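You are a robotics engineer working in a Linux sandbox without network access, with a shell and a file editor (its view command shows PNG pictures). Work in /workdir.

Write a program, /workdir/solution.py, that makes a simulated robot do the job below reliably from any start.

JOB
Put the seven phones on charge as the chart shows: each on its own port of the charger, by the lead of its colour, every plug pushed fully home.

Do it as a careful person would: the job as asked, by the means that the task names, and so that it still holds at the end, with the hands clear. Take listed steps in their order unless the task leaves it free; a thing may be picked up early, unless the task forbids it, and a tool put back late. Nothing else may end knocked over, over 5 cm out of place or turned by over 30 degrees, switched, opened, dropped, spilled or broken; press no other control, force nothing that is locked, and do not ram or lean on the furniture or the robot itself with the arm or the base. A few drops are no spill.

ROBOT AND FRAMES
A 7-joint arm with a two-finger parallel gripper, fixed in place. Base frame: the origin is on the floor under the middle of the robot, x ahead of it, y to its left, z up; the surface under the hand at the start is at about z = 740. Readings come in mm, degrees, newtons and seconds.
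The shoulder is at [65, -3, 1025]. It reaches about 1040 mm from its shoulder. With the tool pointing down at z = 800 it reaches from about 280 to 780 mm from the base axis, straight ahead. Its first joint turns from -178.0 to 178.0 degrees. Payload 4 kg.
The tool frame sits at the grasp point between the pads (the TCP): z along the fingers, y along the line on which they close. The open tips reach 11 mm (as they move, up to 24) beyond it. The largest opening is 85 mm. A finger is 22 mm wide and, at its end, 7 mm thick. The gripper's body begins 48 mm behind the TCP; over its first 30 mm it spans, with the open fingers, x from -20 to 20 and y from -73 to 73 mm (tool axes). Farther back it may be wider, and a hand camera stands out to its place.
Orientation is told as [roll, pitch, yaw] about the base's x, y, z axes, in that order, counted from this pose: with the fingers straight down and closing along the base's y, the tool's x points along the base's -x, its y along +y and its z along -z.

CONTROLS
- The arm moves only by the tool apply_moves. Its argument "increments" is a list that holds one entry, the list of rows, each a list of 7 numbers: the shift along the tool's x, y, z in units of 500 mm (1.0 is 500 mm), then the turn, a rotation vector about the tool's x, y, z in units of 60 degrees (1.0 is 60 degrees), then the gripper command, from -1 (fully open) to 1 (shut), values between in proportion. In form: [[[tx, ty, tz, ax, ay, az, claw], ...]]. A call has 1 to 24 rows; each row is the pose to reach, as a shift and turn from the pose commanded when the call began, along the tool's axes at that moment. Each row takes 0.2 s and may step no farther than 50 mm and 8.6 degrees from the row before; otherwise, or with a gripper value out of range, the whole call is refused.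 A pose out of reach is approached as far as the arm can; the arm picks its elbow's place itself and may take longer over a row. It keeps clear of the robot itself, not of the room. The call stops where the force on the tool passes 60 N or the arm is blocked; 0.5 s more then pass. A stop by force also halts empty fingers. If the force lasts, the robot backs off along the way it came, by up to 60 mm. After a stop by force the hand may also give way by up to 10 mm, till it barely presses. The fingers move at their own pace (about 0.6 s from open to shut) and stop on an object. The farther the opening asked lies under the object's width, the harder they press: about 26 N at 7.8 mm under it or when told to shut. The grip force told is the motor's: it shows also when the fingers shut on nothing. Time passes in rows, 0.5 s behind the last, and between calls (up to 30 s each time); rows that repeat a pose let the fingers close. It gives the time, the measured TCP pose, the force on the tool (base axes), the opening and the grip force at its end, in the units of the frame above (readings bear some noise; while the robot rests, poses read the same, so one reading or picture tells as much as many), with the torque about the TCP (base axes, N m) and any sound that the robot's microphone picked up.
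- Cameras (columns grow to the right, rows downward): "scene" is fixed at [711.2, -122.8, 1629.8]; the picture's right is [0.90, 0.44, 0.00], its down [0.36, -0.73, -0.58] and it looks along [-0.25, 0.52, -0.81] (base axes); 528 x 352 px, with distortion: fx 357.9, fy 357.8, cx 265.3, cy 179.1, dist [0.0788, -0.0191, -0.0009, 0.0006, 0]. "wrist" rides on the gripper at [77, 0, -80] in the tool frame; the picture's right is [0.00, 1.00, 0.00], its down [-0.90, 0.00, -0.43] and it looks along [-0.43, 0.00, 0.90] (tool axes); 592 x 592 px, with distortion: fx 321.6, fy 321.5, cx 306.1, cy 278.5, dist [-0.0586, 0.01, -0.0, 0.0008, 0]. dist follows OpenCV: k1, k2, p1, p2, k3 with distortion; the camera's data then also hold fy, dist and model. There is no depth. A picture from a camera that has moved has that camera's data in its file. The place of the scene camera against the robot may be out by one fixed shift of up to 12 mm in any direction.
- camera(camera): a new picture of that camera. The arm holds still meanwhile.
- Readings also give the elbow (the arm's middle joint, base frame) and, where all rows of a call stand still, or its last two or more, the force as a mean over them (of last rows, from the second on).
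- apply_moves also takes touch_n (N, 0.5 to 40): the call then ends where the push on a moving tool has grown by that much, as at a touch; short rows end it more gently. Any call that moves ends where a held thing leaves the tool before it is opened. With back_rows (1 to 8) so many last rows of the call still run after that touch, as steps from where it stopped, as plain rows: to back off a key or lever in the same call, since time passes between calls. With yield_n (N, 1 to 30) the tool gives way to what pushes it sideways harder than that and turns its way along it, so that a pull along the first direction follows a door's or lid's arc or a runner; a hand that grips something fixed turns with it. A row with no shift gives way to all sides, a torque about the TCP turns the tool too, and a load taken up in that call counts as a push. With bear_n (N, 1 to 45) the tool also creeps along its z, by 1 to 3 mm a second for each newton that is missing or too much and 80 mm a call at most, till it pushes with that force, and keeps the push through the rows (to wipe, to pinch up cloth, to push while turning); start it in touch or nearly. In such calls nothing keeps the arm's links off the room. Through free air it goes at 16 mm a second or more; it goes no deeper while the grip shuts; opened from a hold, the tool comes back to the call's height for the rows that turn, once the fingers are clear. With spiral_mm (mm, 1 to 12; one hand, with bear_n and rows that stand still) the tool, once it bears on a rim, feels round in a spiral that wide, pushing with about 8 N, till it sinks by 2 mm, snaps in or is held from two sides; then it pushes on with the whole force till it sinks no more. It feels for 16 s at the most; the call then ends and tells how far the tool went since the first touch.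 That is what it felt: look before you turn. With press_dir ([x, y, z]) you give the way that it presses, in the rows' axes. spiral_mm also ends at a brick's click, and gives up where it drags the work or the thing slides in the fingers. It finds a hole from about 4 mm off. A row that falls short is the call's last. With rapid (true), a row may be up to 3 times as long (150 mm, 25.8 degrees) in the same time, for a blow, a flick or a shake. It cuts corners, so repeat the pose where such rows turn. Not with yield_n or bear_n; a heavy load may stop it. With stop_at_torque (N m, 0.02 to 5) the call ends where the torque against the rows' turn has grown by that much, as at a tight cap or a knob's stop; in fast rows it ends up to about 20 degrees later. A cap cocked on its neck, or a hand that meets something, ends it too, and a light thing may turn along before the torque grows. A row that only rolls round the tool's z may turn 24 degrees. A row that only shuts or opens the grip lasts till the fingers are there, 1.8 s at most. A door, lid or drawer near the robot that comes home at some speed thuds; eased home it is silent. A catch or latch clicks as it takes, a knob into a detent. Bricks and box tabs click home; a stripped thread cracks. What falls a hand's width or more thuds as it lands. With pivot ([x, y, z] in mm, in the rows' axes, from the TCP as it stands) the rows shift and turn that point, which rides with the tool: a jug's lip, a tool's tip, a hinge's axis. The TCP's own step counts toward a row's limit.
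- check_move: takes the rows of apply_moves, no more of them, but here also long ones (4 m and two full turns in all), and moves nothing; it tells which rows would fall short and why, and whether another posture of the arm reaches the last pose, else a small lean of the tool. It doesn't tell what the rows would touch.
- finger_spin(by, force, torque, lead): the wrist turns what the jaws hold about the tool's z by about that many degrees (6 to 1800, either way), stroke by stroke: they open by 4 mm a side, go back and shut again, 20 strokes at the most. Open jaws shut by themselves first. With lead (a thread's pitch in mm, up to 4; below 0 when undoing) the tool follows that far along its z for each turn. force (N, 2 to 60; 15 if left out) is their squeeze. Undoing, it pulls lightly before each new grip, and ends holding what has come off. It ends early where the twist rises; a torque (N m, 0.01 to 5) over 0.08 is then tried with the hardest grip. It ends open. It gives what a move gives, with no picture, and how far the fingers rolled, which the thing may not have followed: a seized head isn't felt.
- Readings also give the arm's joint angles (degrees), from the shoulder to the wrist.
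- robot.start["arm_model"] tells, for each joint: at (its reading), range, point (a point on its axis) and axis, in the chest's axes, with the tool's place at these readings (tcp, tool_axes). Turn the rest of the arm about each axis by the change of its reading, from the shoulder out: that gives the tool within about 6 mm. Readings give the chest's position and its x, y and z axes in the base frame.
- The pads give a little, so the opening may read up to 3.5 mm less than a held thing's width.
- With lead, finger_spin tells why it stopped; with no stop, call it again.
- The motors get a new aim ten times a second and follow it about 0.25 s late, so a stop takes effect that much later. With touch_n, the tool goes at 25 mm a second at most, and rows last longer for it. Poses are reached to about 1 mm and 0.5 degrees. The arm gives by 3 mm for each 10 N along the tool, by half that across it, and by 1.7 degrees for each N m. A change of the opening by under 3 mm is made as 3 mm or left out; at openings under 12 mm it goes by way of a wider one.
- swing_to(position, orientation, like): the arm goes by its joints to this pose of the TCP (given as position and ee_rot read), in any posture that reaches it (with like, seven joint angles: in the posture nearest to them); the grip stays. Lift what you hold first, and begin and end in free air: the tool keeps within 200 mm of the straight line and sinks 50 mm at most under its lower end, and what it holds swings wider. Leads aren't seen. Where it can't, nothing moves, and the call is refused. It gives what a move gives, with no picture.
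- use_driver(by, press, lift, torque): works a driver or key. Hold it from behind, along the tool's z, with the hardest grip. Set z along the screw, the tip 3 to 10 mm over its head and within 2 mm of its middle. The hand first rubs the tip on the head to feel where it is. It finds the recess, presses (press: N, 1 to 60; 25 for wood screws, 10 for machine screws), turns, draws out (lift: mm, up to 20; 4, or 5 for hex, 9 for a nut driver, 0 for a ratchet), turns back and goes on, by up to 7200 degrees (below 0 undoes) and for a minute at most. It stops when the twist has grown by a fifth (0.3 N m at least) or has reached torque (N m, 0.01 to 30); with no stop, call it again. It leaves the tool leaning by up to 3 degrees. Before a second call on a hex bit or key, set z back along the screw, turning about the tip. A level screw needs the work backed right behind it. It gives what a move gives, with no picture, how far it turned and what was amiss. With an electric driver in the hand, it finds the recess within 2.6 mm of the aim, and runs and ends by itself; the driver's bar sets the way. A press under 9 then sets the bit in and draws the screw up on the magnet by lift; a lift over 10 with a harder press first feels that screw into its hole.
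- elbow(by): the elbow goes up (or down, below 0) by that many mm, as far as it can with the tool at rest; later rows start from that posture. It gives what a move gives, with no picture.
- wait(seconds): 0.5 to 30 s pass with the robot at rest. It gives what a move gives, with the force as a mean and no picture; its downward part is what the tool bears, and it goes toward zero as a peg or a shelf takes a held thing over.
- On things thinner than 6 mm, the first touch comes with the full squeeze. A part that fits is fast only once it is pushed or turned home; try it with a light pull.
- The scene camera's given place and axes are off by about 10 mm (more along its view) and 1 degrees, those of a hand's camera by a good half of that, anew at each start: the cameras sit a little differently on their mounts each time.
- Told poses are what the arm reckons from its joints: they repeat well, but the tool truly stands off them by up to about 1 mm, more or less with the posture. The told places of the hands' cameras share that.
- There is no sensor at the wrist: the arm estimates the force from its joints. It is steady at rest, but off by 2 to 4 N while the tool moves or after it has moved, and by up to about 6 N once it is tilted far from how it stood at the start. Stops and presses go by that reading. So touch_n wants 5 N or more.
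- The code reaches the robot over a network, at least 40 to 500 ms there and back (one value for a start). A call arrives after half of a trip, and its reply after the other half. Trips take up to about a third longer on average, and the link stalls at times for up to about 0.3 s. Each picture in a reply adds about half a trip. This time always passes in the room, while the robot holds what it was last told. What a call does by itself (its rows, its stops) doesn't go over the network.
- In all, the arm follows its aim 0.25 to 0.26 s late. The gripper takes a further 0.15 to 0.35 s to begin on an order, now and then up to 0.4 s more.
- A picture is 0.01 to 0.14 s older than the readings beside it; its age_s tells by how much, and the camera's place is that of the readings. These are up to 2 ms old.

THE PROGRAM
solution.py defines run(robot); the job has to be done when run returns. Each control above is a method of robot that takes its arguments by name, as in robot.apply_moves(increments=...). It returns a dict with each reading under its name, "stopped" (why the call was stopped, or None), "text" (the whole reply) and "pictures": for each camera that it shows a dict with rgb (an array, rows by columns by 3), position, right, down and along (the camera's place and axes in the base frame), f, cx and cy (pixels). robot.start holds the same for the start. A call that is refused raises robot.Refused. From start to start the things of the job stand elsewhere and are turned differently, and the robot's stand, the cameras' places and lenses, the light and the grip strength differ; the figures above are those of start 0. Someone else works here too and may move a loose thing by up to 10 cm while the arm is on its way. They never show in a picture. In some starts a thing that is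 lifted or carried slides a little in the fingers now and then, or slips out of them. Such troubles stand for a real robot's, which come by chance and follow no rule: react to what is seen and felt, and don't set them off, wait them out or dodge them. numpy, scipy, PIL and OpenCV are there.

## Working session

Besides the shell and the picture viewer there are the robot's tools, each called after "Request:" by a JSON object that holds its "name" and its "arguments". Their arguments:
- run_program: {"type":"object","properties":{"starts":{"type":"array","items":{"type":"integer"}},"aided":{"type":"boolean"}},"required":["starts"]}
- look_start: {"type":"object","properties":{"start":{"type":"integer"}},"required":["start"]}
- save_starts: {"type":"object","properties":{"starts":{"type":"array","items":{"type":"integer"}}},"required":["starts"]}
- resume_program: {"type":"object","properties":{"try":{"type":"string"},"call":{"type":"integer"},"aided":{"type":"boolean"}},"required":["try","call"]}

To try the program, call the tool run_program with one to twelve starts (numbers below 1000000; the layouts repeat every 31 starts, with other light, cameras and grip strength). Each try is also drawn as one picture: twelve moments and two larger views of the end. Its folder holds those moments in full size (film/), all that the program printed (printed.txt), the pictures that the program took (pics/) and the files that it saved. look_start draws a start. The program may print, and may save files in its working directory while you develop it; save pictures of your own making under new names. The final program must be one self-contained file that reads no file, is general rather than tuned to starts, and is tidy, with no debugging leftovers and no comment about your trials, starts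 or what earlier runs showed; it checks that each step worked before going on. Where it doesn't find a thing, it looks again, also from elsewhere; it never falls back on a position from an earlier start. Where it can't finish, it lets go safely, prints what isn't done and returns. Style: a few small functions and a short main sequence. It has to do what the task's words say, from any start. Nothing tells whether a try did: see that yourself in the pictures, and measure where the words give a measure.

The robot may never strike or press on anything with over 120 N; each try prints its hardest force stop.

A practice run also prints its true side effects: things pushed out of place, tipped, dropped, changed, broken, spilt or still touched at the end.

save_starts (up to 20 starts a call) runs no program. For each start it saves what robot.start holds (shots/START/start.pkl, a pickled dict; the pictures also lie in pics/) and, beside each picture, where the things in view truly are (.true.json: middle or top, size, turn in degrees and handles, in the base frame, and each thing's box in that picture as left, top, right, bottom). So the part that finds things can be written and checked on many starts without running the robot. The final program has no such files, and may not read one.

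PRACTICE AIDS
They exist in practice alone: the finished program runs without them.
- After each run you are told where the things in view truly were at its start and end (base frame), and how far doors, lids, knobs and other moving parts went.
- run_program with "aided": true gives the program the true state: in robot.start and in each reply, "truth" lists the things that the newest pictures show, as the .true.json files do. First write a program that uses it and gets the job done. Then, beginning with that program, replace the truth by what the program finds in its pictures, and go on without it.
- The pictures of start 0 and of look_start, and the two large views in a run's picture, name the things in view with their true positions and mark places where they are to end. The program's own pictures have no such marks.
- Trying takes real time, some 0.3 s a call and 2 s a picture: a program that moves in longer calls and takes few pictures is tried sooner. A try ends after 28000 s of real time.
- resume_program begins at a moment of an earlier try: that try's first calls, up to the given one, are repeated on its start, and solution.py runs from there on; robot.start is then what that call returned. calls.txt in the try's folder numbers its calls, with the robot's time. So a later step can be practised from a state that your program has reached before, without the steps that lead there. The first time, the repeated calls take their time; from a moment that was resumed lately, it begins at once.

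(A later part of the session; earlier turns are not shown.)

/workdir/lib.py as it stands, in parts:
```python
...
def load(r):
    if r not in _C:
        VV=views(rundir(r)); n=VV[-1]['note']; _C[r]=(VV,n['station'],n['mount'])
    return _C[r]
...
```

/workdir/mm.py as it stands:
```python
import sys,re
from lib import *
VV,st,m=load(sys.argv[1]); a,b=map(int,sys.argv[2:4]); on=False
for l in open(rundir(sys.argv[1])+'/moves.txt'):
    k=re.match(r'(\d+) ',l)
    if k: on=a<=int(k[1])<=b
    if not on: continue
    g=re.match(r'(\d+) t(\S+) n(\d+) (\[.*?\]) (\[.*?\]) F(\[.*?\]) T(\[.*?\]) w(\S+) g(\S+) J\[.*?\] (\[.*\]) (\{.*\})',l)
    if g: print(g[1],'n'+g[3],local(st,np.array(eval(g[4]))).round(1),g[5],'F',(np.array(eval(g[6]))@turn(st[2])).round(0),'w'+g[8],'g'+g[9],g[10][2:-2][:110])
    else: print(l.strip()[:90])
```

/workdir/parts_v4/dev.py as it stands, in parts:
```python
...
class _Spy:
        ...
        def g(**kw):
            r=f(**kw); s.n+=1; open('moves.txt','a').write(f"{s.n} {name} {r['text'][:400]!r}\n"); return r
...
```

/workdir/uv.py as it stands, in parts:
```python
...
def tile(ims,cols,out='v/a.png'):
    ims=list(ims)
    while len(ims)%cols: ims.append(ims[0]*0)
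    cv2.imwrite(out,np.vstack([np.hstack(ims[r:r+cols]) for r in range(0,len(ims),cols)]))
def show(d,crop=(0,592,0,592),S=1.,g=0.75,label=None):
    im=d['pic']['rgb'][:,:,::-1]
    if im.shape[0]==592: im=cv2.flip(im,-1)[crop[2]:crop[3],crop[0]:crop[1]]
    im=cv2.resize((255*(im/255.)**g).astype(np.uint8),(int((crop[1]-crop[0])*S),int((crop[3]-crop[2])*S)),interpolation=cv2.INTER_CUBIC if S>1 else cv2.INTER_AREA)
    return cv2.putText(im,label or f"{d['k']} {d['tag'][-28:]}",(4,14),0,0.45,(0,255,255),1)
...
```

```bash
cd /workdir && cat parts/plugs.py && cat parts/dev.py && cat lib.py
```

```text
def colour_share(view, table, colour):
    """For each pixel, how much it looks like a lead of this colour (0 to 1); table is the table's own colour."""
    ratio = (cv2.GaussianBlur(view.rgb.astype(np.float32), (0, 0), 0.6) + 8) / (table + 8)
    tint = ratio / ratio.mean(2, keepdims=True) - 1
    if colour not in TINTS:
        cool, light = tint[..., 2] - tint[..., 0], ratio[..., :2].min(2)
        share = np.clip(cool / 0.2 - 0.2, 0, 1) * np.clip(4 - 5 * cool, 0, 1) * np.clip(3 - 15 * tint[..., 1], 0, 1)
        share *= np.clip(light / 0.25 - 2.8 if colour == "white" else 3.2 - light / 0.2, 0, 1)
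        if colour == "black":
            share = np.clip(4 * cv2.GaussianBlur(share, (0, 0), 1.4), 0, 1) * np.clip((0.8 - light) / 0.42, 0, 1)
    else:
        wanted = np.array(TINTS[colour])
        along = tint @ wanted / (wanted @ wanted)
        aside = np.linalg.norm(tint - along[..., None] * wanted, axis=2) / np.linalg.norm(wanted)
        share = np.clip(along / 0.6 - 0.25, 0, 1) * np.clip(2.5 - aside / (0.04 + 0.1 * np.abs(along)), 0, 1)
    return share.astype(np.float32)


def plug_match(view, share, end, centres, axes, gap):
    """How well a plug's outline at each pose (body centres, axes) parts the colour from its surroundings."""
    length, width, _ = KINDS[end.kind]
    lowest = 2.5 if end.colour == "white" else -3
    edges = [(x * length, s * width / 2, 0, s) for x in np.linspace(-0.42, 0.42, 8) for s in (-1, 1)]
    edges += [(length / 2, y * width, 1, 0) for y in np.linspace(-0.4, 0.4, 6)]
    edges += [(-length / 2, y * width, -1, 0) for y in (-0.42, -0.36, 0.36, 0.42)]
    edges = np.array(edges)
    camera = np.einsum("nij,ni->nj", axes, view.at - centres)
    facing = ((camera[:, None, :2] - edges[:, :2]) * edges[:, 2:]).sum(2) > 0
    rim = np.concatenate([np.broadcast_to(edges[:, :2], (*facing.shape, 2)), np.where(facing, lowest, 3.5)[..., None]], 2)
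    outward = np.c_[edges[:, 2:], np.zeros(len(edges))] * gap
    stub = np.array([(length / 2 + x, 0, 0) for x in (6, 9, 12, 15)])

    def mean(points):
        return view.sample(share, centres[:, None] + points @ axes.transpose(0, 2, 1)).mean(1)

    return mean(rim - outward) - mean(rim + outward) + 0.3 * (mean(-stub) - mean(stub))


def fit_lying(view, share, end, x, y):
    """The best (score, x, y, yaw) of a plug that lies on the table near x, y."""
    best, blur = (x, y, 0), max(1, np.linalg.norm(view.at - [x, y, TABLE]) / 220)
    for span, step, gap in (((7.5, 7.5, 180), (2.5, 2.5, 15), 2.5), ((3, 3, 12), (1, 1, 3), 1.5), ((1, 1, 4), (0.25, 0.25, 1), blur)):
        poses = lattice(best, span, step)
        axes = Rotation.from_euler("z", poses[:, 2:], degrees=True).as_matrix()
        scores = plug_match(view, share, end, np.c_[poses[:, :2], np.full(len(poses), TABLE + 4.5)], axes, gap)
        best = poses[scores.argmax()]
    return scores.max(), *best


def table_grid(view, station):
    """Base points 1 mm apart on the table round the station's front, and which of them are in sight."""
    grid = lattice((-115, 40, 4.5), (180, 600, 0), (1, 1, 1))
    free = (grid[:, 0] < -10) | (np.abs(grid[:, 1] - 41) > 420)
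    points = place(station, grid).reshape(1201, 361, 3)
    return points, view.sees(points) & free.reshape(1201, 361)


def table_colour(view, station):
    points, seen = table_grid(view, station)
    return np.median(view.sample(view.rgb, points)[seen], 0)


def find_plugs(view, station, colour):
    """What looks like this lead's plugs on the table near the camera."""
    points, seen = table_grid(view, station)
    share = colour_share(view, table_colour(view, station), colour)
    near = np.linalg.norm(points - view.at, axis=2) < view.at[2] - TABLE + 170
    mass = cv2.GaussianBlur(view.sample(share, points) * (seen & near), (0, 0), 4)
    found = []
    while mass.max() > 0.4 and len(found) < 8:
        point = points.reshape(-1, 3)[mass.argmax()]
        mass[np.linalg.norm(points - point, axis=2) < 18] = 0
        fits = {kind: fit_lying(view, share, End(colour, kind), *point[:2]) for kind in ("wide", PHONE_KIND[colour])}
        kind = max(fits, key=fits.get)
        score, x, y, yaw = fits[kind]
        wideness = fits["wide"][0] - fits[PHONE_KIND[colour]][0]
        found.append(Plug(End(colour, kind), np.array([x, y, TABLE + 4.5]), yaw, 0.0, score, wideness))
    return found


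def cable_rise(views, shares, plug, behind):
    """How much higher than on a flat plug the cable runs so far behind the plug's middle."""
    axes, tries = turn(plug.yaw), lattice((0, 13), (5, 17), (0.25, 0.5))
    sight = (views[0].at - plug.at) @ axes / (views[0].at - plug.at)[2]
    middles = plug.at + (tries @ [[0, 1, 0], sight * [0.15, 1, 1]] - [behind, 0, 0]) @ axes.T
    marks = lattice((0, 0, 0), (3, 2.7, 0), (1.5, 1.8, 1))
    seen = sum(view.sample(share, middles[:, None] + marks @ axes.T) for view, share in zip(views, shares))
    scores = seen @ np.where(np.abs(marks[:, 1]) < 2, 1, -1) / len(marks)
    return tries[np.argmax(scores - 0.003 * np.abs(tries).sum(1)), 1]


def fit_tilt(views, station, plug):
    """The plug's pose from the view that found it and one from aside: a raised cable may stand it on its nose."""
    shares = [colour_share(view, table_colour(view, station), plug.end.colour) for view in views]
    sight = (views[0].at - plug.at) / (views[0].at - plug.at)[2]
    cable, best = cable_rise(views, shares, plug, 27), (0, 0, 0, 5)
    for span, step, gap in (((4, 2, 9, 7), (1, 1, 3, 1), 1.5), ((1, 1, 3, 1), (0.5, 0.25, 1, 0.5), 0.8)):
        poses = lattice(best, span, step)
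        angles = np.c_[plug.yaw + poses[:, 2], np.degrees(np.arctan2(cable - poses[:, 3], 27))]
        centres = plug.at + poses[:, :2] @ turn(plug.yaw)[:, :2].T + poses[:, 3:] * sight
        axes = Rotation.from_euler("ZY", angles, degrees=True).as_matrix()
        scores = np.mean([plug_match(view, share, plug.end, centres, axes, gap) for view, share in zip(views, shares)], 0)
        k = scores.argmax()
        best = poses[k]
    (yaw, pitch), (length, _, tip) = angles[k], KINDS[plug.end.kind]
    log(" tilt", best, round(float(pitch)), round(float(scores[k]), 2))
    if scores[k] < 0.7 or (-7 < pitch < 4 and best[3] < 3.5):
        return plug
    feet = np.array([(-length / 2, 0, -4.5), (length / 2, 0, -4.5), (length / 2 + tip, 0, -2.2)])
    rise = max(-(feet @ turn(0, pitch)[2]).min() - 4.5, best[3] - 1.8)
    return plug._replace(at=centres[k] + (rise - best[3]) * sight, yaw=yaw, pitch=pitch)


def socket(station, end):
    """Where the plug's body has its middle when the plug is home."""
    y = (PORT_Y if end.kind == "wide" else BAY_Y)[COLOURS.index(end.colour)]
    return spot(station, -KINDS[end.kind][0] / 2, y, PORT_Z)


def fit_seated(view, station, end):
    """How well a plug shows at its socket, and how far (mm) it stands out from home."""
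    shifts, axes = lattice((-5, 0, 0), (9, 2, 0), (0.25, 0.5, 1)), turn(station[2])
    share = colour_share(view, table_colour(view, station), end.colour)
    scores = plug_match(view, share, end, socket(station, end) + shifts @ axes.T, np.tile(axes, (len(shifts), 1, 1)), 1)
    return scores.max(), -shifts[scores.argmax(), 0]


def blank(view, image, points):
    cv2.fillConvexPoly(image, cv2.convexHull(view.project(points).round().astype(np.int32)), 0)


def cables_at(views, station, plug, points):
    """How much each point looks like cable in all the views, leaving out this plug and the station."""
    length, width, _ = KINDS[plug.end.kind]
    hidden = place(station, lattice((40, local(station, plug.at)[1], 0), (48, 120, 0), (96, 240, 1)))[0]
    shares = []
    for view in views:
        table = table_colour(view, station)
        images = {colour: colour_share(view, table, colour) for colour in COLOURS}
        for centre, size in (((0, 0, 0), (length / 2 + 1.5, width / 2 + 1.5, 5)), ((-24, 0, 0), (16, 4, 4))):
            blank(view, images[plug.end.colour], plug.at + lattice(centre, size, size) @ turn(plug.yaw, plug.pitch).T)
        blank(view, images["black"], hidden)
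        shares.append([np.where(view.sees(points), view.sample(image, points), 1) for image in images.values()])
    return np.min(shares, 0).max(0)


import pickle as _pk, time as _tm
LIMIT=900
class _Stop(Exception): pass
class _Spy:
    def __init__(s, robot):
        s.r=robot; s.start=robot.start; s.Refused=robot.Refused; s.last=robot.start; s.n=0; s.k=0; s.tag=''
    def apply_moves(s, **kw):
        if s.n>LIMIT: raise _Stop()
        r=s.r.apply_moves(**kw); s.last=r; s.n+=1
        skip=('t:','position','ee_rot','wrist_','grip','joint','elbow','chest')
        ex=[l for l in r['text'].split('\n') if l.strip() and not l.startswith(skip)]
        open('moves.txt','a').write(f"{s.n} t{r['t']} n{len(kw['increments'][0])} {r['position']} {r['ee_rot']} F{r['wrist_force']} T{r['wrist_torque']} w{r['gripper_width']} g{r['grip_force']} J{r['joint angles']} {ex} { {k:v for k,v in kw.items() if k!='increments'} }\n")
        return r
    def camera(s, camera):
        r=s.r.camera(camera=camera); s.n+=1
        import inspect
        tag='/'.join(f.function for f in inspect.stack()[1:5][::-1] if f.function not in ('look','run','_run'))
        p=dict(r['pictures'][camera]); p['rgb']=cv2.imencode('.png',p['rgb'])[1].tobytes()
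        _pk.dump(dict(k=s.k,call=s.n,tag=tag,pic=p,last={k:v for k,v in s.last.items() if k not in('pictures','arm_model')},truth=r.get('truth'),note=dict(_NOTE)),open('views.pkl','ab'))
        open('moves.txt','a').write(f"{s.n} PIC {s.k} {tag}\n"); s.k+=1
        return r
    def __getattr__(s, name):
        f=getattr(s.r,name)
        def g(**kw):
            r=f(**kw); s.n+=1; open('moves.txt','a').write(f"{s.n} {name} {r['text'][:400]!r}\n"); return r
        return g
_NOTE={}
_run=run
def run(robot):
    np.set_printoptions(precision=2,suppress=True,linewidth=200)
    try: (_run if robot.start['t']<1 else _resume)(_Spy(robot))
    except _Stop: print('call limit')
def log(*a): open("log.txt","a").write(" ".join(map(str,a))+"\n"); open('moves.txt','a').write('# '+' '.join(map(str,a))+'\n')

def _resume(robot):
    arm = Arm(robot)
    arm.move([*arm.at[:2], TABLE + 150], opening=85)
    station, views = find_station(arm)
    job = Job(arm, station, {}, set())
    _NOTE.update(station=station, mount=arm.mount)
    check_sockets(job)
    survey(job)
    plug_in(job)
    check_sockets(job)
import glob,pickle,json,types,sys
exec(''.join(open(f'/workdir/parts/{f}.py').read() for f in ('base','calib','plugs','job')))
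from uv import *
_NOTE={}
def log(*a): pass
np.set_printoptions(precision=2,suppress=True,linewidth=200)
_C={}
def load(r):
    if r not in _C:
        VV=views(rundir(r)); n=VV[-1]['note']; _C[r]=(VV,n['station'],n['mount'])
    return _C[r]
def view(r,k):
    VV,st,m=load(r); return View(VV[k]['pic'],m),st
```

```bash
cd /workdir && cat ov.py && cat uv.py | head -50 && python ov.py 16:33=0,1 16:14=0,1 && ls -la v/a.png
```

```text
from lib import *
# overhead mosaics: python ov.py 15:14=0,1 (n-th table survey)
def mosaic(r,n=0,S=1.0,Y0=500,Y1=-380):
    VV,st,m=load(r)
    ks=[d['k'] for d in VV if 'table_views' in d['tag']][4*n:4*n+4]
    ys=np.arange(Y0,Y1,-1/S); xs=np.arange(10,-290,-1/S)
    X,Y=np.meshgrid(xs,ys,indexing='ij'); P=place(st,np.c_[X.ravel(),Y.ravel(),np.full(X.size,2.)])[0].reshape(*X.shape,3)
    best=np.full(X.shape,1e4); out=np.zeros((*X.shape,3),np.uint8)
    for k in ks:
        v=View(VV[k]['pic'],m); d=np.linalg.norm(P-v.at,axis=2)+1e4*~v.sees(P)
        im=v.sample(v.rgb,P); s=d<best; out[s]=im[s]; best[s]=d[s]
    out=(255*(out[:,:,::-1]/255.)**0.75).astype(np.uint8).copy()
    return cv2.putText(out,f'{r} P{ks[0]}',(4,24),0,0.6,(0,255,255),2)
if __name__=='__main__':
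    tile([mosaic(a.split('=')[0],int(n)) for a in sys.argv[1:] for n in (a+'=0').split('=')[1].split(',')],2)
import pickle,glob,cv2,numpy as np,sys
def views(run):
    out=[]
    with open(run+'/views.pkl','rb') as f:
        while True:
            try: d=pickle.load(f)
            except EOFError: return out
            d['pic']['rgb']=cv2.imdecode(np.frombuffer(d['pic']['rgb'],np.uint8),1); out.append(d)
def rundir(n): return sorted(glob.glob("/workdir/runs/%03d_start%s"%(int(str(n).split(":")[0]),(str(n).split(":")+["*"])[1])))[0]
def tile(ims,cols,out='v/a.png'):
    ims=list(ims)
    while len(ims)%cols: ims.append(ims[0]*0)
    cv2.imwrite(out,np.vstack([np.hstack(ims[r:r+cols]) for r in range(0,len(ims),cols)]))
def show(d,crop=(0,592,0,592),S=1.,g=0.75,label=None):
    im=d['pic']['rgb'][:,:,::-1]
    if im.shape[0]==592: im=cv2.flip(im,-1)[crop[2]:crop[3],crop[0]:crop[1]]
    im=cv2.resize((255*(im/255.)**g).astype(np.uint8),(int((crop[1]-crop[0])*S),int((crop[3]-crop[2])*S)),interpolation=cv2.INTER_CUBIC if S>1 else cv2.INTER_AREA)
    return cv2.putText(im,label or f"{d['k']} {d['tag'][-28:]}",(4,14),0,0.45,(0,255,255),1)
if __name__=='__main__':
    V=views(rundir(sys.argv[1])); ids=eval(sys.argv[2]) if len(sys.argv)>2 else range(len(V))
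    kw=eval('dict(%s)'%(sys.argv[3] if len(sys.argv)>3 else 'S=0.66')); cols=kw.pop('cols',4)
    tile([show(V[i],**kw) for i in ids if i<len(V)],cols)
-rw-r--r-- 1 agent agent 1351700 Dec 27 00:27 v/a.png
```

View /workdir/v/a.png

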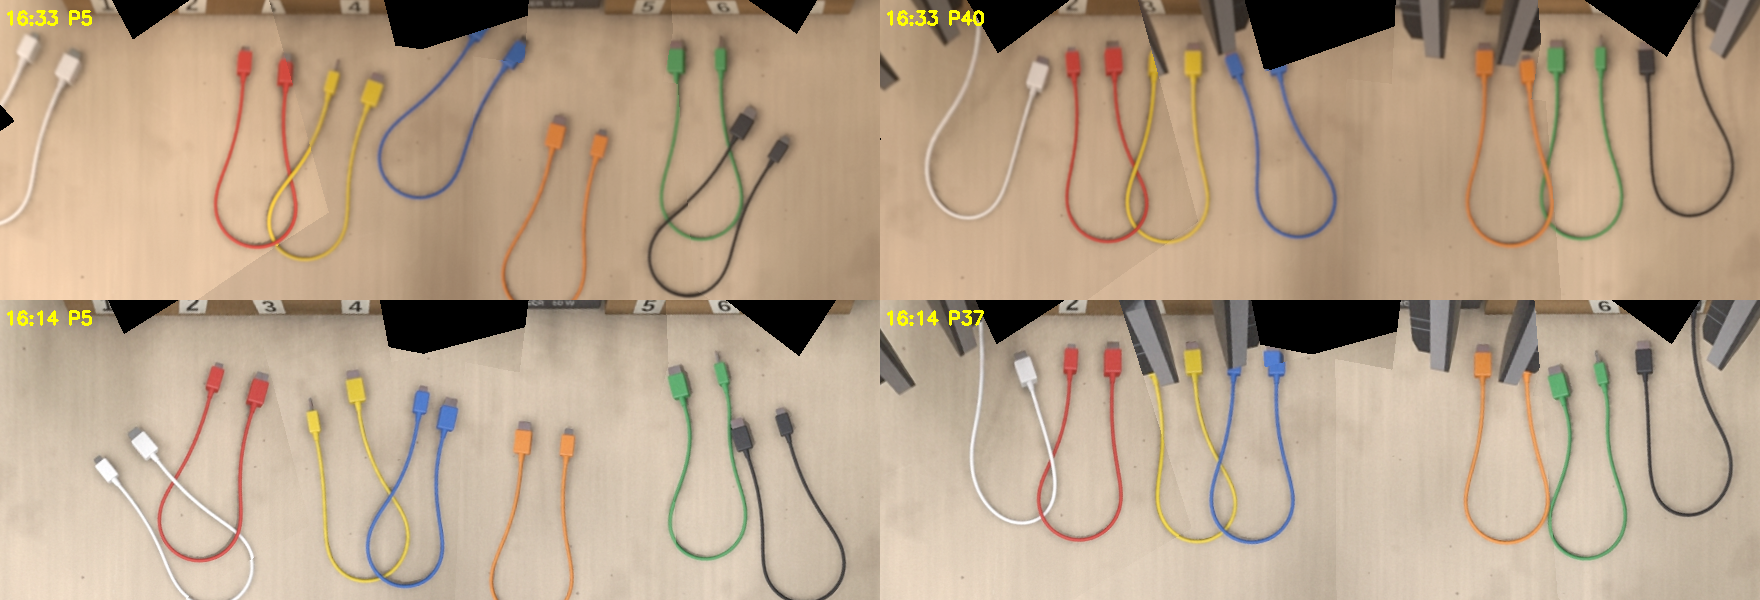

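```bash
cd /workdir && cat lc.py && ls runs | tr '\n' ' ' && python lc.py 16:15 | cut -c1-200 | head -120
```

```text
import sys,re,subprocess
# very compact log: python lc.py 16:43 [from to]
L=subprocess.run(['python','ls.py']+sys.argv[1:],capture_output=True,text=True).stdout.split('\n')
out=[]
for l in L:
    m=re.match(r'(\d+) (\w+) (\w+) (park|plug|PRESS) (\[[^\]]*\]|None)?(.*)',l)
    if not m:
        if 'CHECK' in l:
            out.append(l.split()[0]+' CHECK '+' '.join(f'{a}{b}/{c}' for a,b,c in re.findall(r'(\w{3}) (-?[\d.]+)/(-?[\d.]+)',l) if float(b)<.6 or float(c)>1.5))
        continue
    n,c,k,act,ang,rest=m.groups(); pic=re.search(r'P(\d+)(?= |$)',rest)
    f=re.search(r'\{\w\w ([^}]*)\}',rest); s=f[1].split(';') if f else ['']
    s=next((x for x in s if x[:1]==k[0]),s[0])
    rest=re.sub(r'\{[^}]*\}?','',rest); rest=re.sub(r' P\d+(?= |$)','',rest); rest=re.sub(r'way\((\S+) \S+\)',lambda w:'' if w[1]=='0,0' else 'way'+w[1],rest); rest=re.sub(r' L\[[^\]]*\]',' L',rest)
    rest=re.sub(r' w1[0136]\.\d','',rest)
    p=(ang or '').split(); p='' if len(p)<3 or p[1]=='0' else ' p'+p[1]
    out.append(f"{pic[1] if pic else ''}:{c[:3]}{k[0].upper()}{'>' if act=='plug' else '.' if act=='park' else '!'} {s[2:].split(' ')[0] if s else '?'}{p} {' '.join(rest.split())}".strip())
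print(sys.argv[1],' | '.join(out))
003_start0 004_start0 005_start0 006_start0 007_start0 008_start0 009_start10 009_start2 009_start25 010_start0 010_start1 010_start11 010_start12 010_start13 010_start3 010_start4 010_start5 010_start6 010_start7 010_start8 010_start9 011_start0 011_start10 011_start5 012_start10 012_start11 012_start12 012_start2 012_start25 012_start5 013_start12 014_start10 014_start12 014_start13 014_start2 014_start25 014_start5 015_start14 015_start15 015_start33 015_start41 015_start43 015_start44 016_start14 016_start15 016_start33 016_start41 016_start43 016_start44 16:15 9:redS. -70,196,-2 SET | 11:redW. -70,155,-29 SET | 13:yelR. -156,115,-2 tilt(-4 z5.0 0.99) SET | 15:yelW. -137,88,-36 | 16:yelW. -137,87,-38 SET | 18:bluS. -71,119,5 way0,4 SET | 20:bluW. -68,7
```

```bash
cd /workdir && python lc.py 16:15 && python - <<'E'
import glob,re
for d in sorted(glob.glob('runs/01[0-6]_*')):
    try: L=open(d+'/moves.txt').read().split('\n')
    except: continue
    dips=[];left=[]
    for l in L:
        m=re.match(r'(\d+) t.* w([\d.]+) g([\d.]+) J',l)
        if m and 9<float(m[2])<18 and 4<float(m[3])<16: dips.append(m[1])
        if m and ('left the' in l or 'leaves' in l or 'slipp' in l or 'lost' in l): left.append(m[1])
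    print(d[5:],len(L),'dips',' '.join(dips),'left',' '.join(left))
E
```

```text
16:15 9:redS. -70,196,-2 SET | 11:redW. -70,155,-29 SET | 13:yelR. -156,115,-2 tilt(-4 z5.0 0.99) SET | 15:yelW. -137,88,-36 | 16:yelW. -137,87,-38 SET | 18:bluS. -71,119,5 way0,4 SET | 20:bluW. -68,76,1 way-5,0 SET | 22:greW. -59,-188,10 | 23:greR. -51,-231,10 | 24:blaW. -49,-292,6 SET | 26:blaS> -44,-335,7 P2.7* | 29:oraS. -86,-121,19 SET | 31:oraW. -101,-80,19 LOST | 33:oraW. -92,-71,25 SET | 35:whiW. -68,355,13 | 36:whiS> -76,398,14 p-15 !slip P13.4(w0.0) LOST | 39:whiS> -67,355,14 p-15 P | 56:bluW> -55,103,1 way-5,4 P2.1* | 59:yelW> -55,185,0 P2.3* | 62:redW> -53,267,9 P1.6* | 65:whiW> -67,355,13 P1.8* | 68:oraW> -76,-105,0 P-4.1(w0.0) LOST | 71:oraW> -28,-8,16 way-5,-4 DOWN[-1.06, -1.7, -0.52] P-3.6 P-1.8 P-0.5 P0.7 P1.4 P2.4 SET | 74:oraW> -78,-100,-9 P2.4* | 77:greW> -60,-188,10 P1.8* | 80:blaW> -51,-268,5 P2.9* | 95:greR> -47,-227,-36 P4.4* | 98:oraS> -57,-138,-25 P3.5* | 101:redS> -55,292,57 p-10 P2.2* | 104:yelR> -52,221,43 P2.5* | 107:bluS> -49,140,37 way0,-4 P2.6* | 651 CHECK whs0.25/-4.0 blw0.11/9.0 | 127:bluW> -20,8,-10 p-10 low(0:4.3) low(-38:-0.9) DOWN[-8.55, -5.15, -2.38] | 129:bluW> -20,8,-17 p-10 way0,-4 low(0:3.9) low(-38:1.1) DOWN[-2.15, -1.67, 3.51] | 131:bluW> -20,8,-17 p-10 low(0:4.7) low(-38:-0.6) DOWN[-5.96, -3.43, 1.59] | 133:bluW> -20,8,-17 p-10 low(0:2.7) low(-38:-1.8) DOWN[-3.83, -2.16, -2.07] | 135:bluW> -20,8,-18 way0,-4 SET | 137:bluW> -66,103,26 tilt(1 z13.0 0.78) way0,8 w17.1 P-13.0 P-3.0 P-1.2 P0.0 P1.4 P2.1 SET | 842 CHECK whs0.25/-4.0 yew0.19/6.5 blw0.0/14.0
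010_start0 25 dips  left 
010_start1 25 dips  left 
010_start11 25 dips  left 
010_start12 25 dips  left 
010_start13 25 dips  left 
010_start3 25 dips  left 
010_start4 25 dips  left 
010_start5 25 dips  left 
010_start6 25 dips  left 
010_start7 25 dips  left 
010_start8 25 dips  left 
010_start9 25 dips  left 
011_start0 50 dips  left 
011_start10 480 dips  left 
011_start5 390 dips  left 
012_start10 1545 dips  left 679
012_start11 636 dips  left 
012_start12 3326 dips  left 
012_start2 1178 dips  left 
012_start25 2386 dips  left 
012_start5 863 dips  left 
013_start12 80 dips  left 
014_start10 1319 dips  left 
014_start12 1028 dips  left 
014_start13 1106 dips  left 399
014_start2 1015 dips  left 
014_start25 764 dips  left 
014_start5 797 dips  left 
015_start14 910 dips  left 
015_start15 698 dips  left 
015_start33 1346 dips  left 
015_start41 778 dips  left 
015_start43 1263 dips  left 
015_start44 1017 dips  left 
016_start14 1176 dips  left 373
016_start15 1210 dips 229 left 235
016_start33 1163 dips  left 494
016_start41 1260 dips  left 
016_start43 892 dips  left 
016_start44 801 dips  left 
```

```bash
cd /workdir && python mm.py 16:15 222 245 | cut -c1-190; echo; python mm.py 16:15 372 392 | cut -c1-190; grep -h "^235 " runs/016_start15/moves.txt | cut -c150-500; grep -h "^373 " runs/016_start14/moves.txt | cut -c150-500; grep -n "LOST\|set down False" runs/01[4-6]*/log.txt | cut -c1-80
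```

```text
222 n3 [-84.8 395.5  97.7] [-0.1, -14.9, 59.3] F [-1.  0.  1.] w0.0 g23.8 
223 n2 [-84.6 395.5  72.4] [-0.1, -14.9, 59.2] F [-2.  0.  2.] w0.0 g23.9 
224 n6 [-84.7 394.7  37.4] [-0.1, -14.9, 59.2] F [-0.  1.  3.] w0.0 g24.6 
225 n1 [-84.6 394.8  37.9] [-0.1, -14.9, 59.2] F [-1.  1.  3.] w22.1 g0.1 mean force: [-1.41, 0.53, 2.84]
226 n3 [-84.8 394.8  27.1] [-0.1, -14.9, 59.2] F [-2.  1.  1.] w22.1 g0.0 
#  lower 0 [ 0.19 -0.4  -0.66]
227 n1 [-84.7 394.8  27.8] [-0.1, -14.9, 59.2] F [-2.  1.  1.] w22.1 g0.0 mean force: [-2.05, -0.4, 1.38]
#  down [ 0.29 -0.3   0.04] [-2.0, -0.5, 1.4]
228 n4 [-84.6 394.9  27.8] [-0.1, -14.9, 59.2] F [-2.  1.  1.] w13.7 g30.1 mean force: [-1.92, -0.35, 1.31]
#  shut [ 0.29 -0.2   0.04] 13.7 30.1
229 n4 [-84.7 395.3  82.7] [0.0, -14.9, 59.2] F [-2.  1. -0.] w13.7 g10.3 
230 n3 [-41.8 390.5  82.8] [0.0, -14.8, 45.0] F [-1.  1.  1.] w13.7 g29.5 
231 n5 [-41.1 389.7  61.4] [0.0, -14.8, 45.0] F [-0.  1.  0.] w13.7 g30.3 
232 PIC 38 spread_out/bring/insert
233 n5 [-28.8 389.6  59.2] [0.0, -14.8, 44.9] F [-1. -1.  1.] w13.7 g29.9 
234 n1 [-28.9 389.7  59.6] [0.0, -14.8, 45.0] F [-2. -1.  1.] w13.7 g30.0 
#  lined [-9.62 -0.33  0.27]
235 n13 [ -5.8 388.9  64.8] [-0.1, -15.0, 44.8] F [-1.  1.  0.] w0.0 g19.9 stopped in row 13: the held thing left the tool; the commanded pose is now the measured one
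#  pushed [13.43 -1.11  4.47] [-1.35  1.2   0.5 ] 0.0  stopped in row 13: the held thing l
236 n1 [ -4.7 389.5  65.2] [0.0, -15.0, 44.8] F [-0.  1.  1.] w0.0 g24.6 
237 n10 [-32.1 390.8  60.2] [-0.1, -15.0, 44.9] F [-0.  1.  1.] w0.0 g24.3 
238 n2 [-29.1 390.2  57.9] [-0.1, -14.9, 44.8] F [-1. -0.  0.] w0.0 g24.4 
#  lined [-9.84  0.17  0.07]
#  set down False [24.81 24.92 31.07]
239 n3 [-29.1 390.3  58. ] [-0.1, -14.9, 44.8] F [-1. -0.  0.] w22.1 g0.1 mean force: [-0.73, -0.86, 0.28]
240 n4 [-29.  390.6 105.4] [0.0, -15.0, 44.8] F [-1. -0.  1.] w22.1 g0.1 
# bring white small True [ 44.85 -15.     0.  ]
241 n2 [-33.  390.2  96.9] [-0.1, -15.0, 44.8] F [-1.  0.  2.] w85.1 g0.1 
242 PIC 39 spread_out/bring/look_closely
#  seen white [('wide', array([-67.18, 354.88]), 14, 1.05, 0.22)]
243 n6 [-159.5  385.7  209.1] [0.2, -0.2, 78.5] F [-2.  1.  2.] w85.1 g0.0 
244 PIC 40 table_views/look_down/look_at
245 n6 [-131.5  163.3  216.6] [-0.1, 10.1, 60.3] F [-1.  1.  1.] w85.1 g0.0 

372 PIC 69 plug_in/bring/look_from_aside
#  tilt [0.   0.25 1.   1.  ] -2 1.17
#  way [0. 0. 0.] 0.011 0.011
373 n3 [ -79.1 -105.3   98.2] [-0.1, -1.3, 44.9] F [0. 1. 0.] w0.0 g22.6 
374 n2 [ -79.  -105.2   70.1] [-0.1, -1.2, 44.9] F [-1.  2.  2.] w0.0 g22.0 
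375 n6 [ -77.6 -105.    35.1] [-0.1, -1.1, 45.0] F [-0.  1.  2.] w0.0 g22.3 
376 n1 [ -77.7 -105.1   35.1] [-0.1, -1.1, 45.0] F [-1.  1.  2.] w24.1 g0.0 mean force: [-1.06, 0.4, 2.34]
377 n2 [ -77.9 -105.2   27.9] [-0.1, -1.1, 44.9] F [-0.  1.  3.] w24.1 g0.1 
#  lower 0 [ 0.44  1.07 -0.76]
378 n1 [ -77.8 -105.3   28.2] [-0.1, -1.1, 45.0] F [-0.  1.  3.] w24.1 g0.0 mean force: [-1.38, 0.6, 2.96]
379 n1 [ -78.5 -105.8   28. ] [-0.1, -1.1, 44.9] F [-0.  2.  2.] w24.1 g0.1 
#  down [ 0.44  0.17 -0.66] [-1.3, 1.3, 2.0]
380 n4 [ -78.4 -105.9   28.1] [-0.1, -1.1, 44.9] F [-0.  2.  2.] w16.5 g30.3 mean force: [-1.23, 1.21, 1.8]
#  shut [ 0.54  0.17 -0.56] 16.5 30.3
381 n4 [ -79.3 -105.8   83.3] [0.0, -1.1, 44.9] F [1. 2. 2.] w16.5 g29.8 
382 n5 [-37.5 -28.4  83. ] [-0.1, -1.1, 45.0] F [-2.  1.  1.] w16.5 g29.7 
383 n5 [-37.1 -28.2  62.5] [-0.1, -1.1, 45.0] F [-1.  2.  1.] w16.5 g29.6 
384 PIC 70 plug_in/bring/insert
385 n5 [-24.3 -28.1  61.5] [-0.1, -1.1, 44.9] F [-1.  1.  1.] w16.5 g29.9 
386 n1 [-25.4 -28.6  61. ] [-0.1, -1.1, 44.9] F [-1.  1.  1.] w16.5 g29.7 
#  lined [-11.88  -0.35   0.14]
387 n13 [-17.6 -27.6  60.6] [-0.3, 1.0, 45.2] F [-0.  1.  2.] w0.0 g24.3 stopped in row 11: the force on the tool changed by as much as was asked; the commanded pose now lies on the r
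#  pushed [-4.11  0.66 -1.26] [-0.07  1.48  1.6 ] 0.0  stopped in row 11: the force on the
388 n1 [-16.9 -27.5  60.4] [-0.3, 1.0, 45.1] F [-1.  1.  2.] w0.0 g24.0 
389 n4 [-28.4 -28.4  61.8] [-0.3, 1.0, 45.1] F [-1.  1.  2.] w0.0 g24.0 
390 n2 [-26.  -28.4  59.7] [-0.3, 1.1, 45.1] F [-1.  1.  1.] w0.0 g24.3 
#  lined [-12.52  -0.14   0.34]
#  set down False [-31.89  76.69  31.34]
391 n3 [-25.9 -28.4  59.7] [-0.2, 1.0, 45.1] F [-1.  1.  1.] w24.1 g0.1 mean force: [-1.46, 0.44, 1.47]
392 n4 [-26.1 -28.2 105.6] [-0.2, 1.0, 45.1] F [-0.  1.  1.] w24.1 g0.0 
# bring orange wide True [44.85  0.    0.  ]
27.0] ['stopped in row 13: the held thing left the tool; the commanded pose is now the measured one'] {'touch_n': 25}
 ['mean force: [-0.28, -3.25, 4.35]', 'stopped in row 3: the held thing left the tool; the commanded pose is now the measured one'] {}
runs/016_start15/log.txt:96: set down False [-48.01 -15.26  55.2 ]
runs/016_start15/log.txt:117: set down False [24.81 24.92 31.07]
runs/016_start15/log.txt:175: set down False [-31.89  76.69  31.34]
runs/016_start33/log.txt:216: set down False [24.44 24.7  32.75]
```

```bash
cd /workdir && python - <<'E'
from lib import *
ims=[]
for r,ks in (('16:15',[38,70,73,76,58,61]),('16:44',None)):
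    VV,st,m=load(r)
    ks=ks or [d['k'] for d in VV if d['tag'].endswith('insert')][:6]
    for k in ks:
        d=VV[k]; ims.append(show(d,crop=(216,356,90,230),S=2.1,label=f"{r} {k} {d['tag'][-8:]}"))
tile(ims,6)
E
cat t2.py | head -60
```

```text
from inh import *
A=pickle.load(open('/tmp/inh.pkl','rb'))
for a in A:
    v=View.__new__(View); v.__dict__=a['v']; a['v']=v; a['plug']=Plug(End(*a['plug'][0]),*a['plug'][1:]); a['grip']=Grip(*a['grip'],a['plug'])
def edges(a):
    v=a['v']; at,ax=held_pose(v,a['grip']); L,W,t=KINDS[a['plug'].end.kind]
    img=cv2.GaussianBlur(np.log(v.rgb.astype(np.float32)+15),(0,0),0.7); s=np.arange(-7,7.01,0.25); out=[]
    for x,z,ys in ((L/2,4.2,np.linspace(-.35,.35,9)),(-L/2,-4.2,np.array([-.42,-.38,-.34,.34,.38,.42]))):
        pts=np.array([[(x+d,y*W,z) for y in ys] for d in s]); p=v.sample(img,at+pts@ax.T).mean(1)
        g=np.linalg.norm(p[6:]-p[:-6],axis=1); out+=[s[3+g.argmax()],g.max()]
    return out
if __name__=='__main__':
    for a in A: a['e']=edges(a)
    for kind in KINDS:
        for col in COLOURS:
            B=[a for a in A if a['plug'].end==End(col,kind) and a['res']==0]
            if B:
                E=np.array([a['e'] for a in B]); print(kind,col,len(B),'front',np.percentile(E[:,0],[0,20,50,80,100]),'rear',np.percentile(E[:,2],[0,20,50,80,100]),E[:,[1,3]].min(0))
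    for a in A:
        if a['res']<0 or a['res']>1: print(a['r'],a['k'],*a['plug'].end,a['res'],np.array(a['e'])[[0,2]],round(a['plug'].pitch),end=' | ')
```

View /workdir/v/a.png

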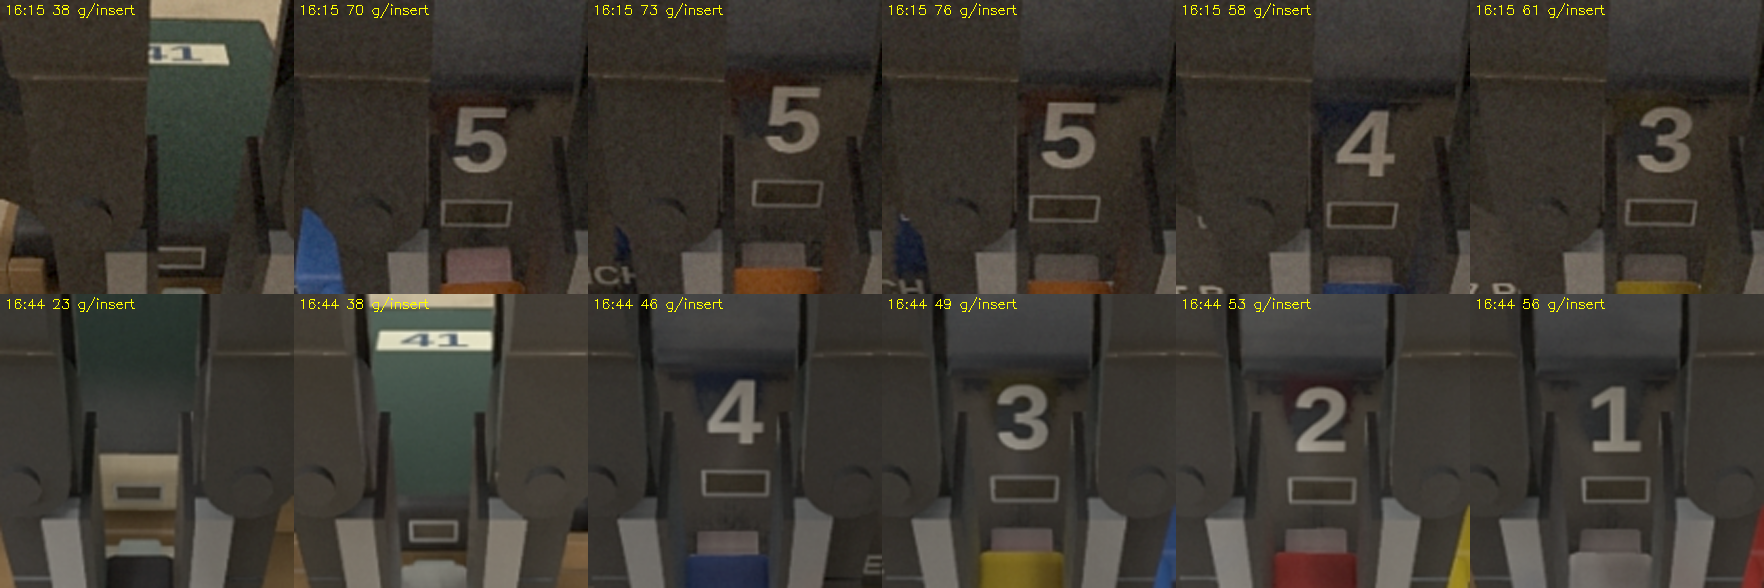

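```bash
cd /workdir && python - <<'E'
from lib import *
ims=[]
for r,ks in (('16:15',[38,70,73,76,58,61]),('16:44',None)):
    VV,st,m=load(r)
    ks=ks or [d['k'] for d in VV if d['tag'].endswith('insert')][:6]
    for k in ks:
        d=VV[k]; ims.append(show(d,crop=(246,346,180,310),S=2.6,label=f"{r} {k} {d['tag'][-8:]}"))
tile(ims,6)
E
```

```text
(no output)
```

View /workdir/v/a.png

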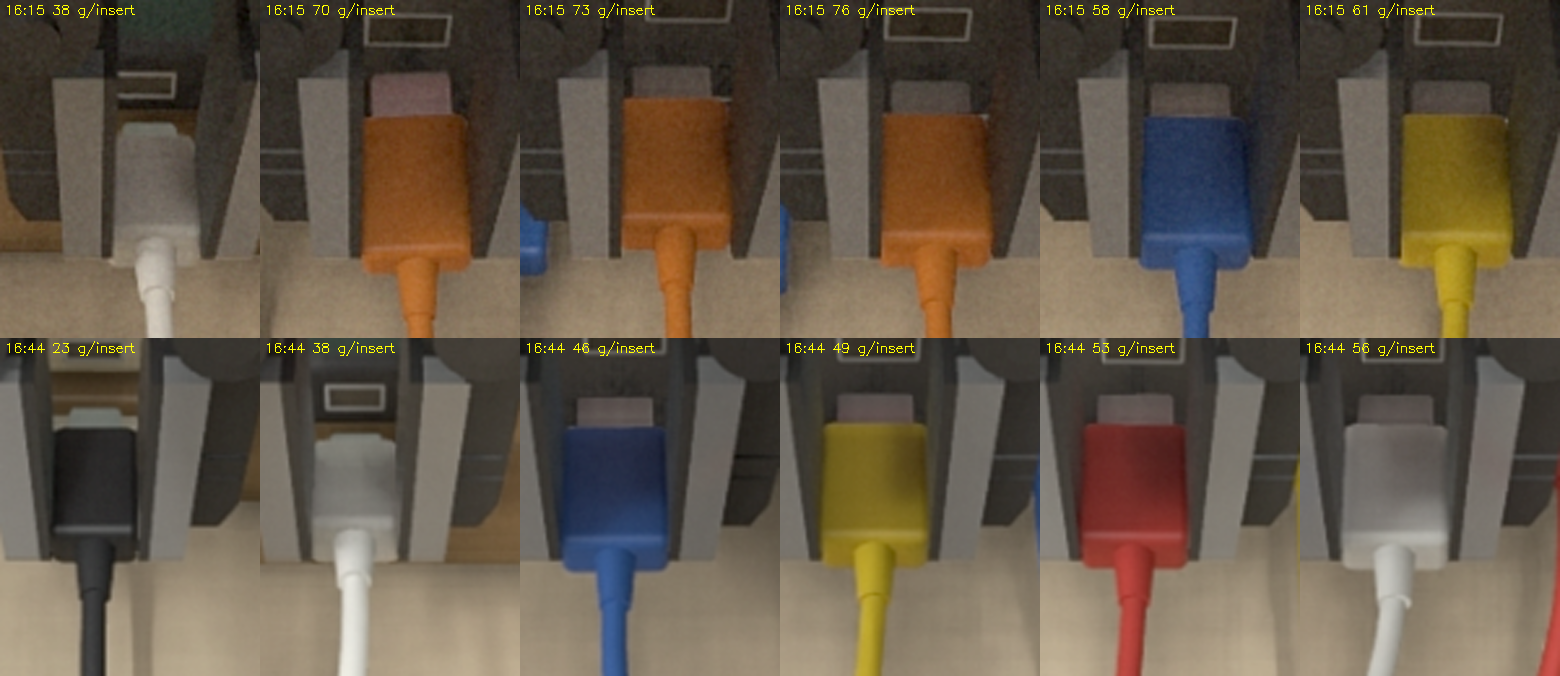

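```bash
cd /workdir && python - <<'E'
from lib import *
VV,st,m=load('16:15')
print([(d['k'],d['tag'][-22:]) for d in VV if 108<d['k']<120])
tile([show(VV[k],crop=(130,460,60,390),S=1.2) for k in (39,71,110,114,127,137,139,141)],4)
E
```

```text
[(109, 'plug_in/bring/insert'), (110, 'kets/look_down/look_at'), (111, 'kets/look_down/look_at'), (112, 'kets/look_down/look_at'), (113, 'kets/look_down/look_at'), (114, 'kets/look_down/look_at'), (115, 'iews/look_down/look_at'), (116, 'iews/look_down/look_at'), (117, 'iews/look_down/look_at'), (118, 'iews/look_down/look_at'), (119, 'iews/look_down/look_at')]
```

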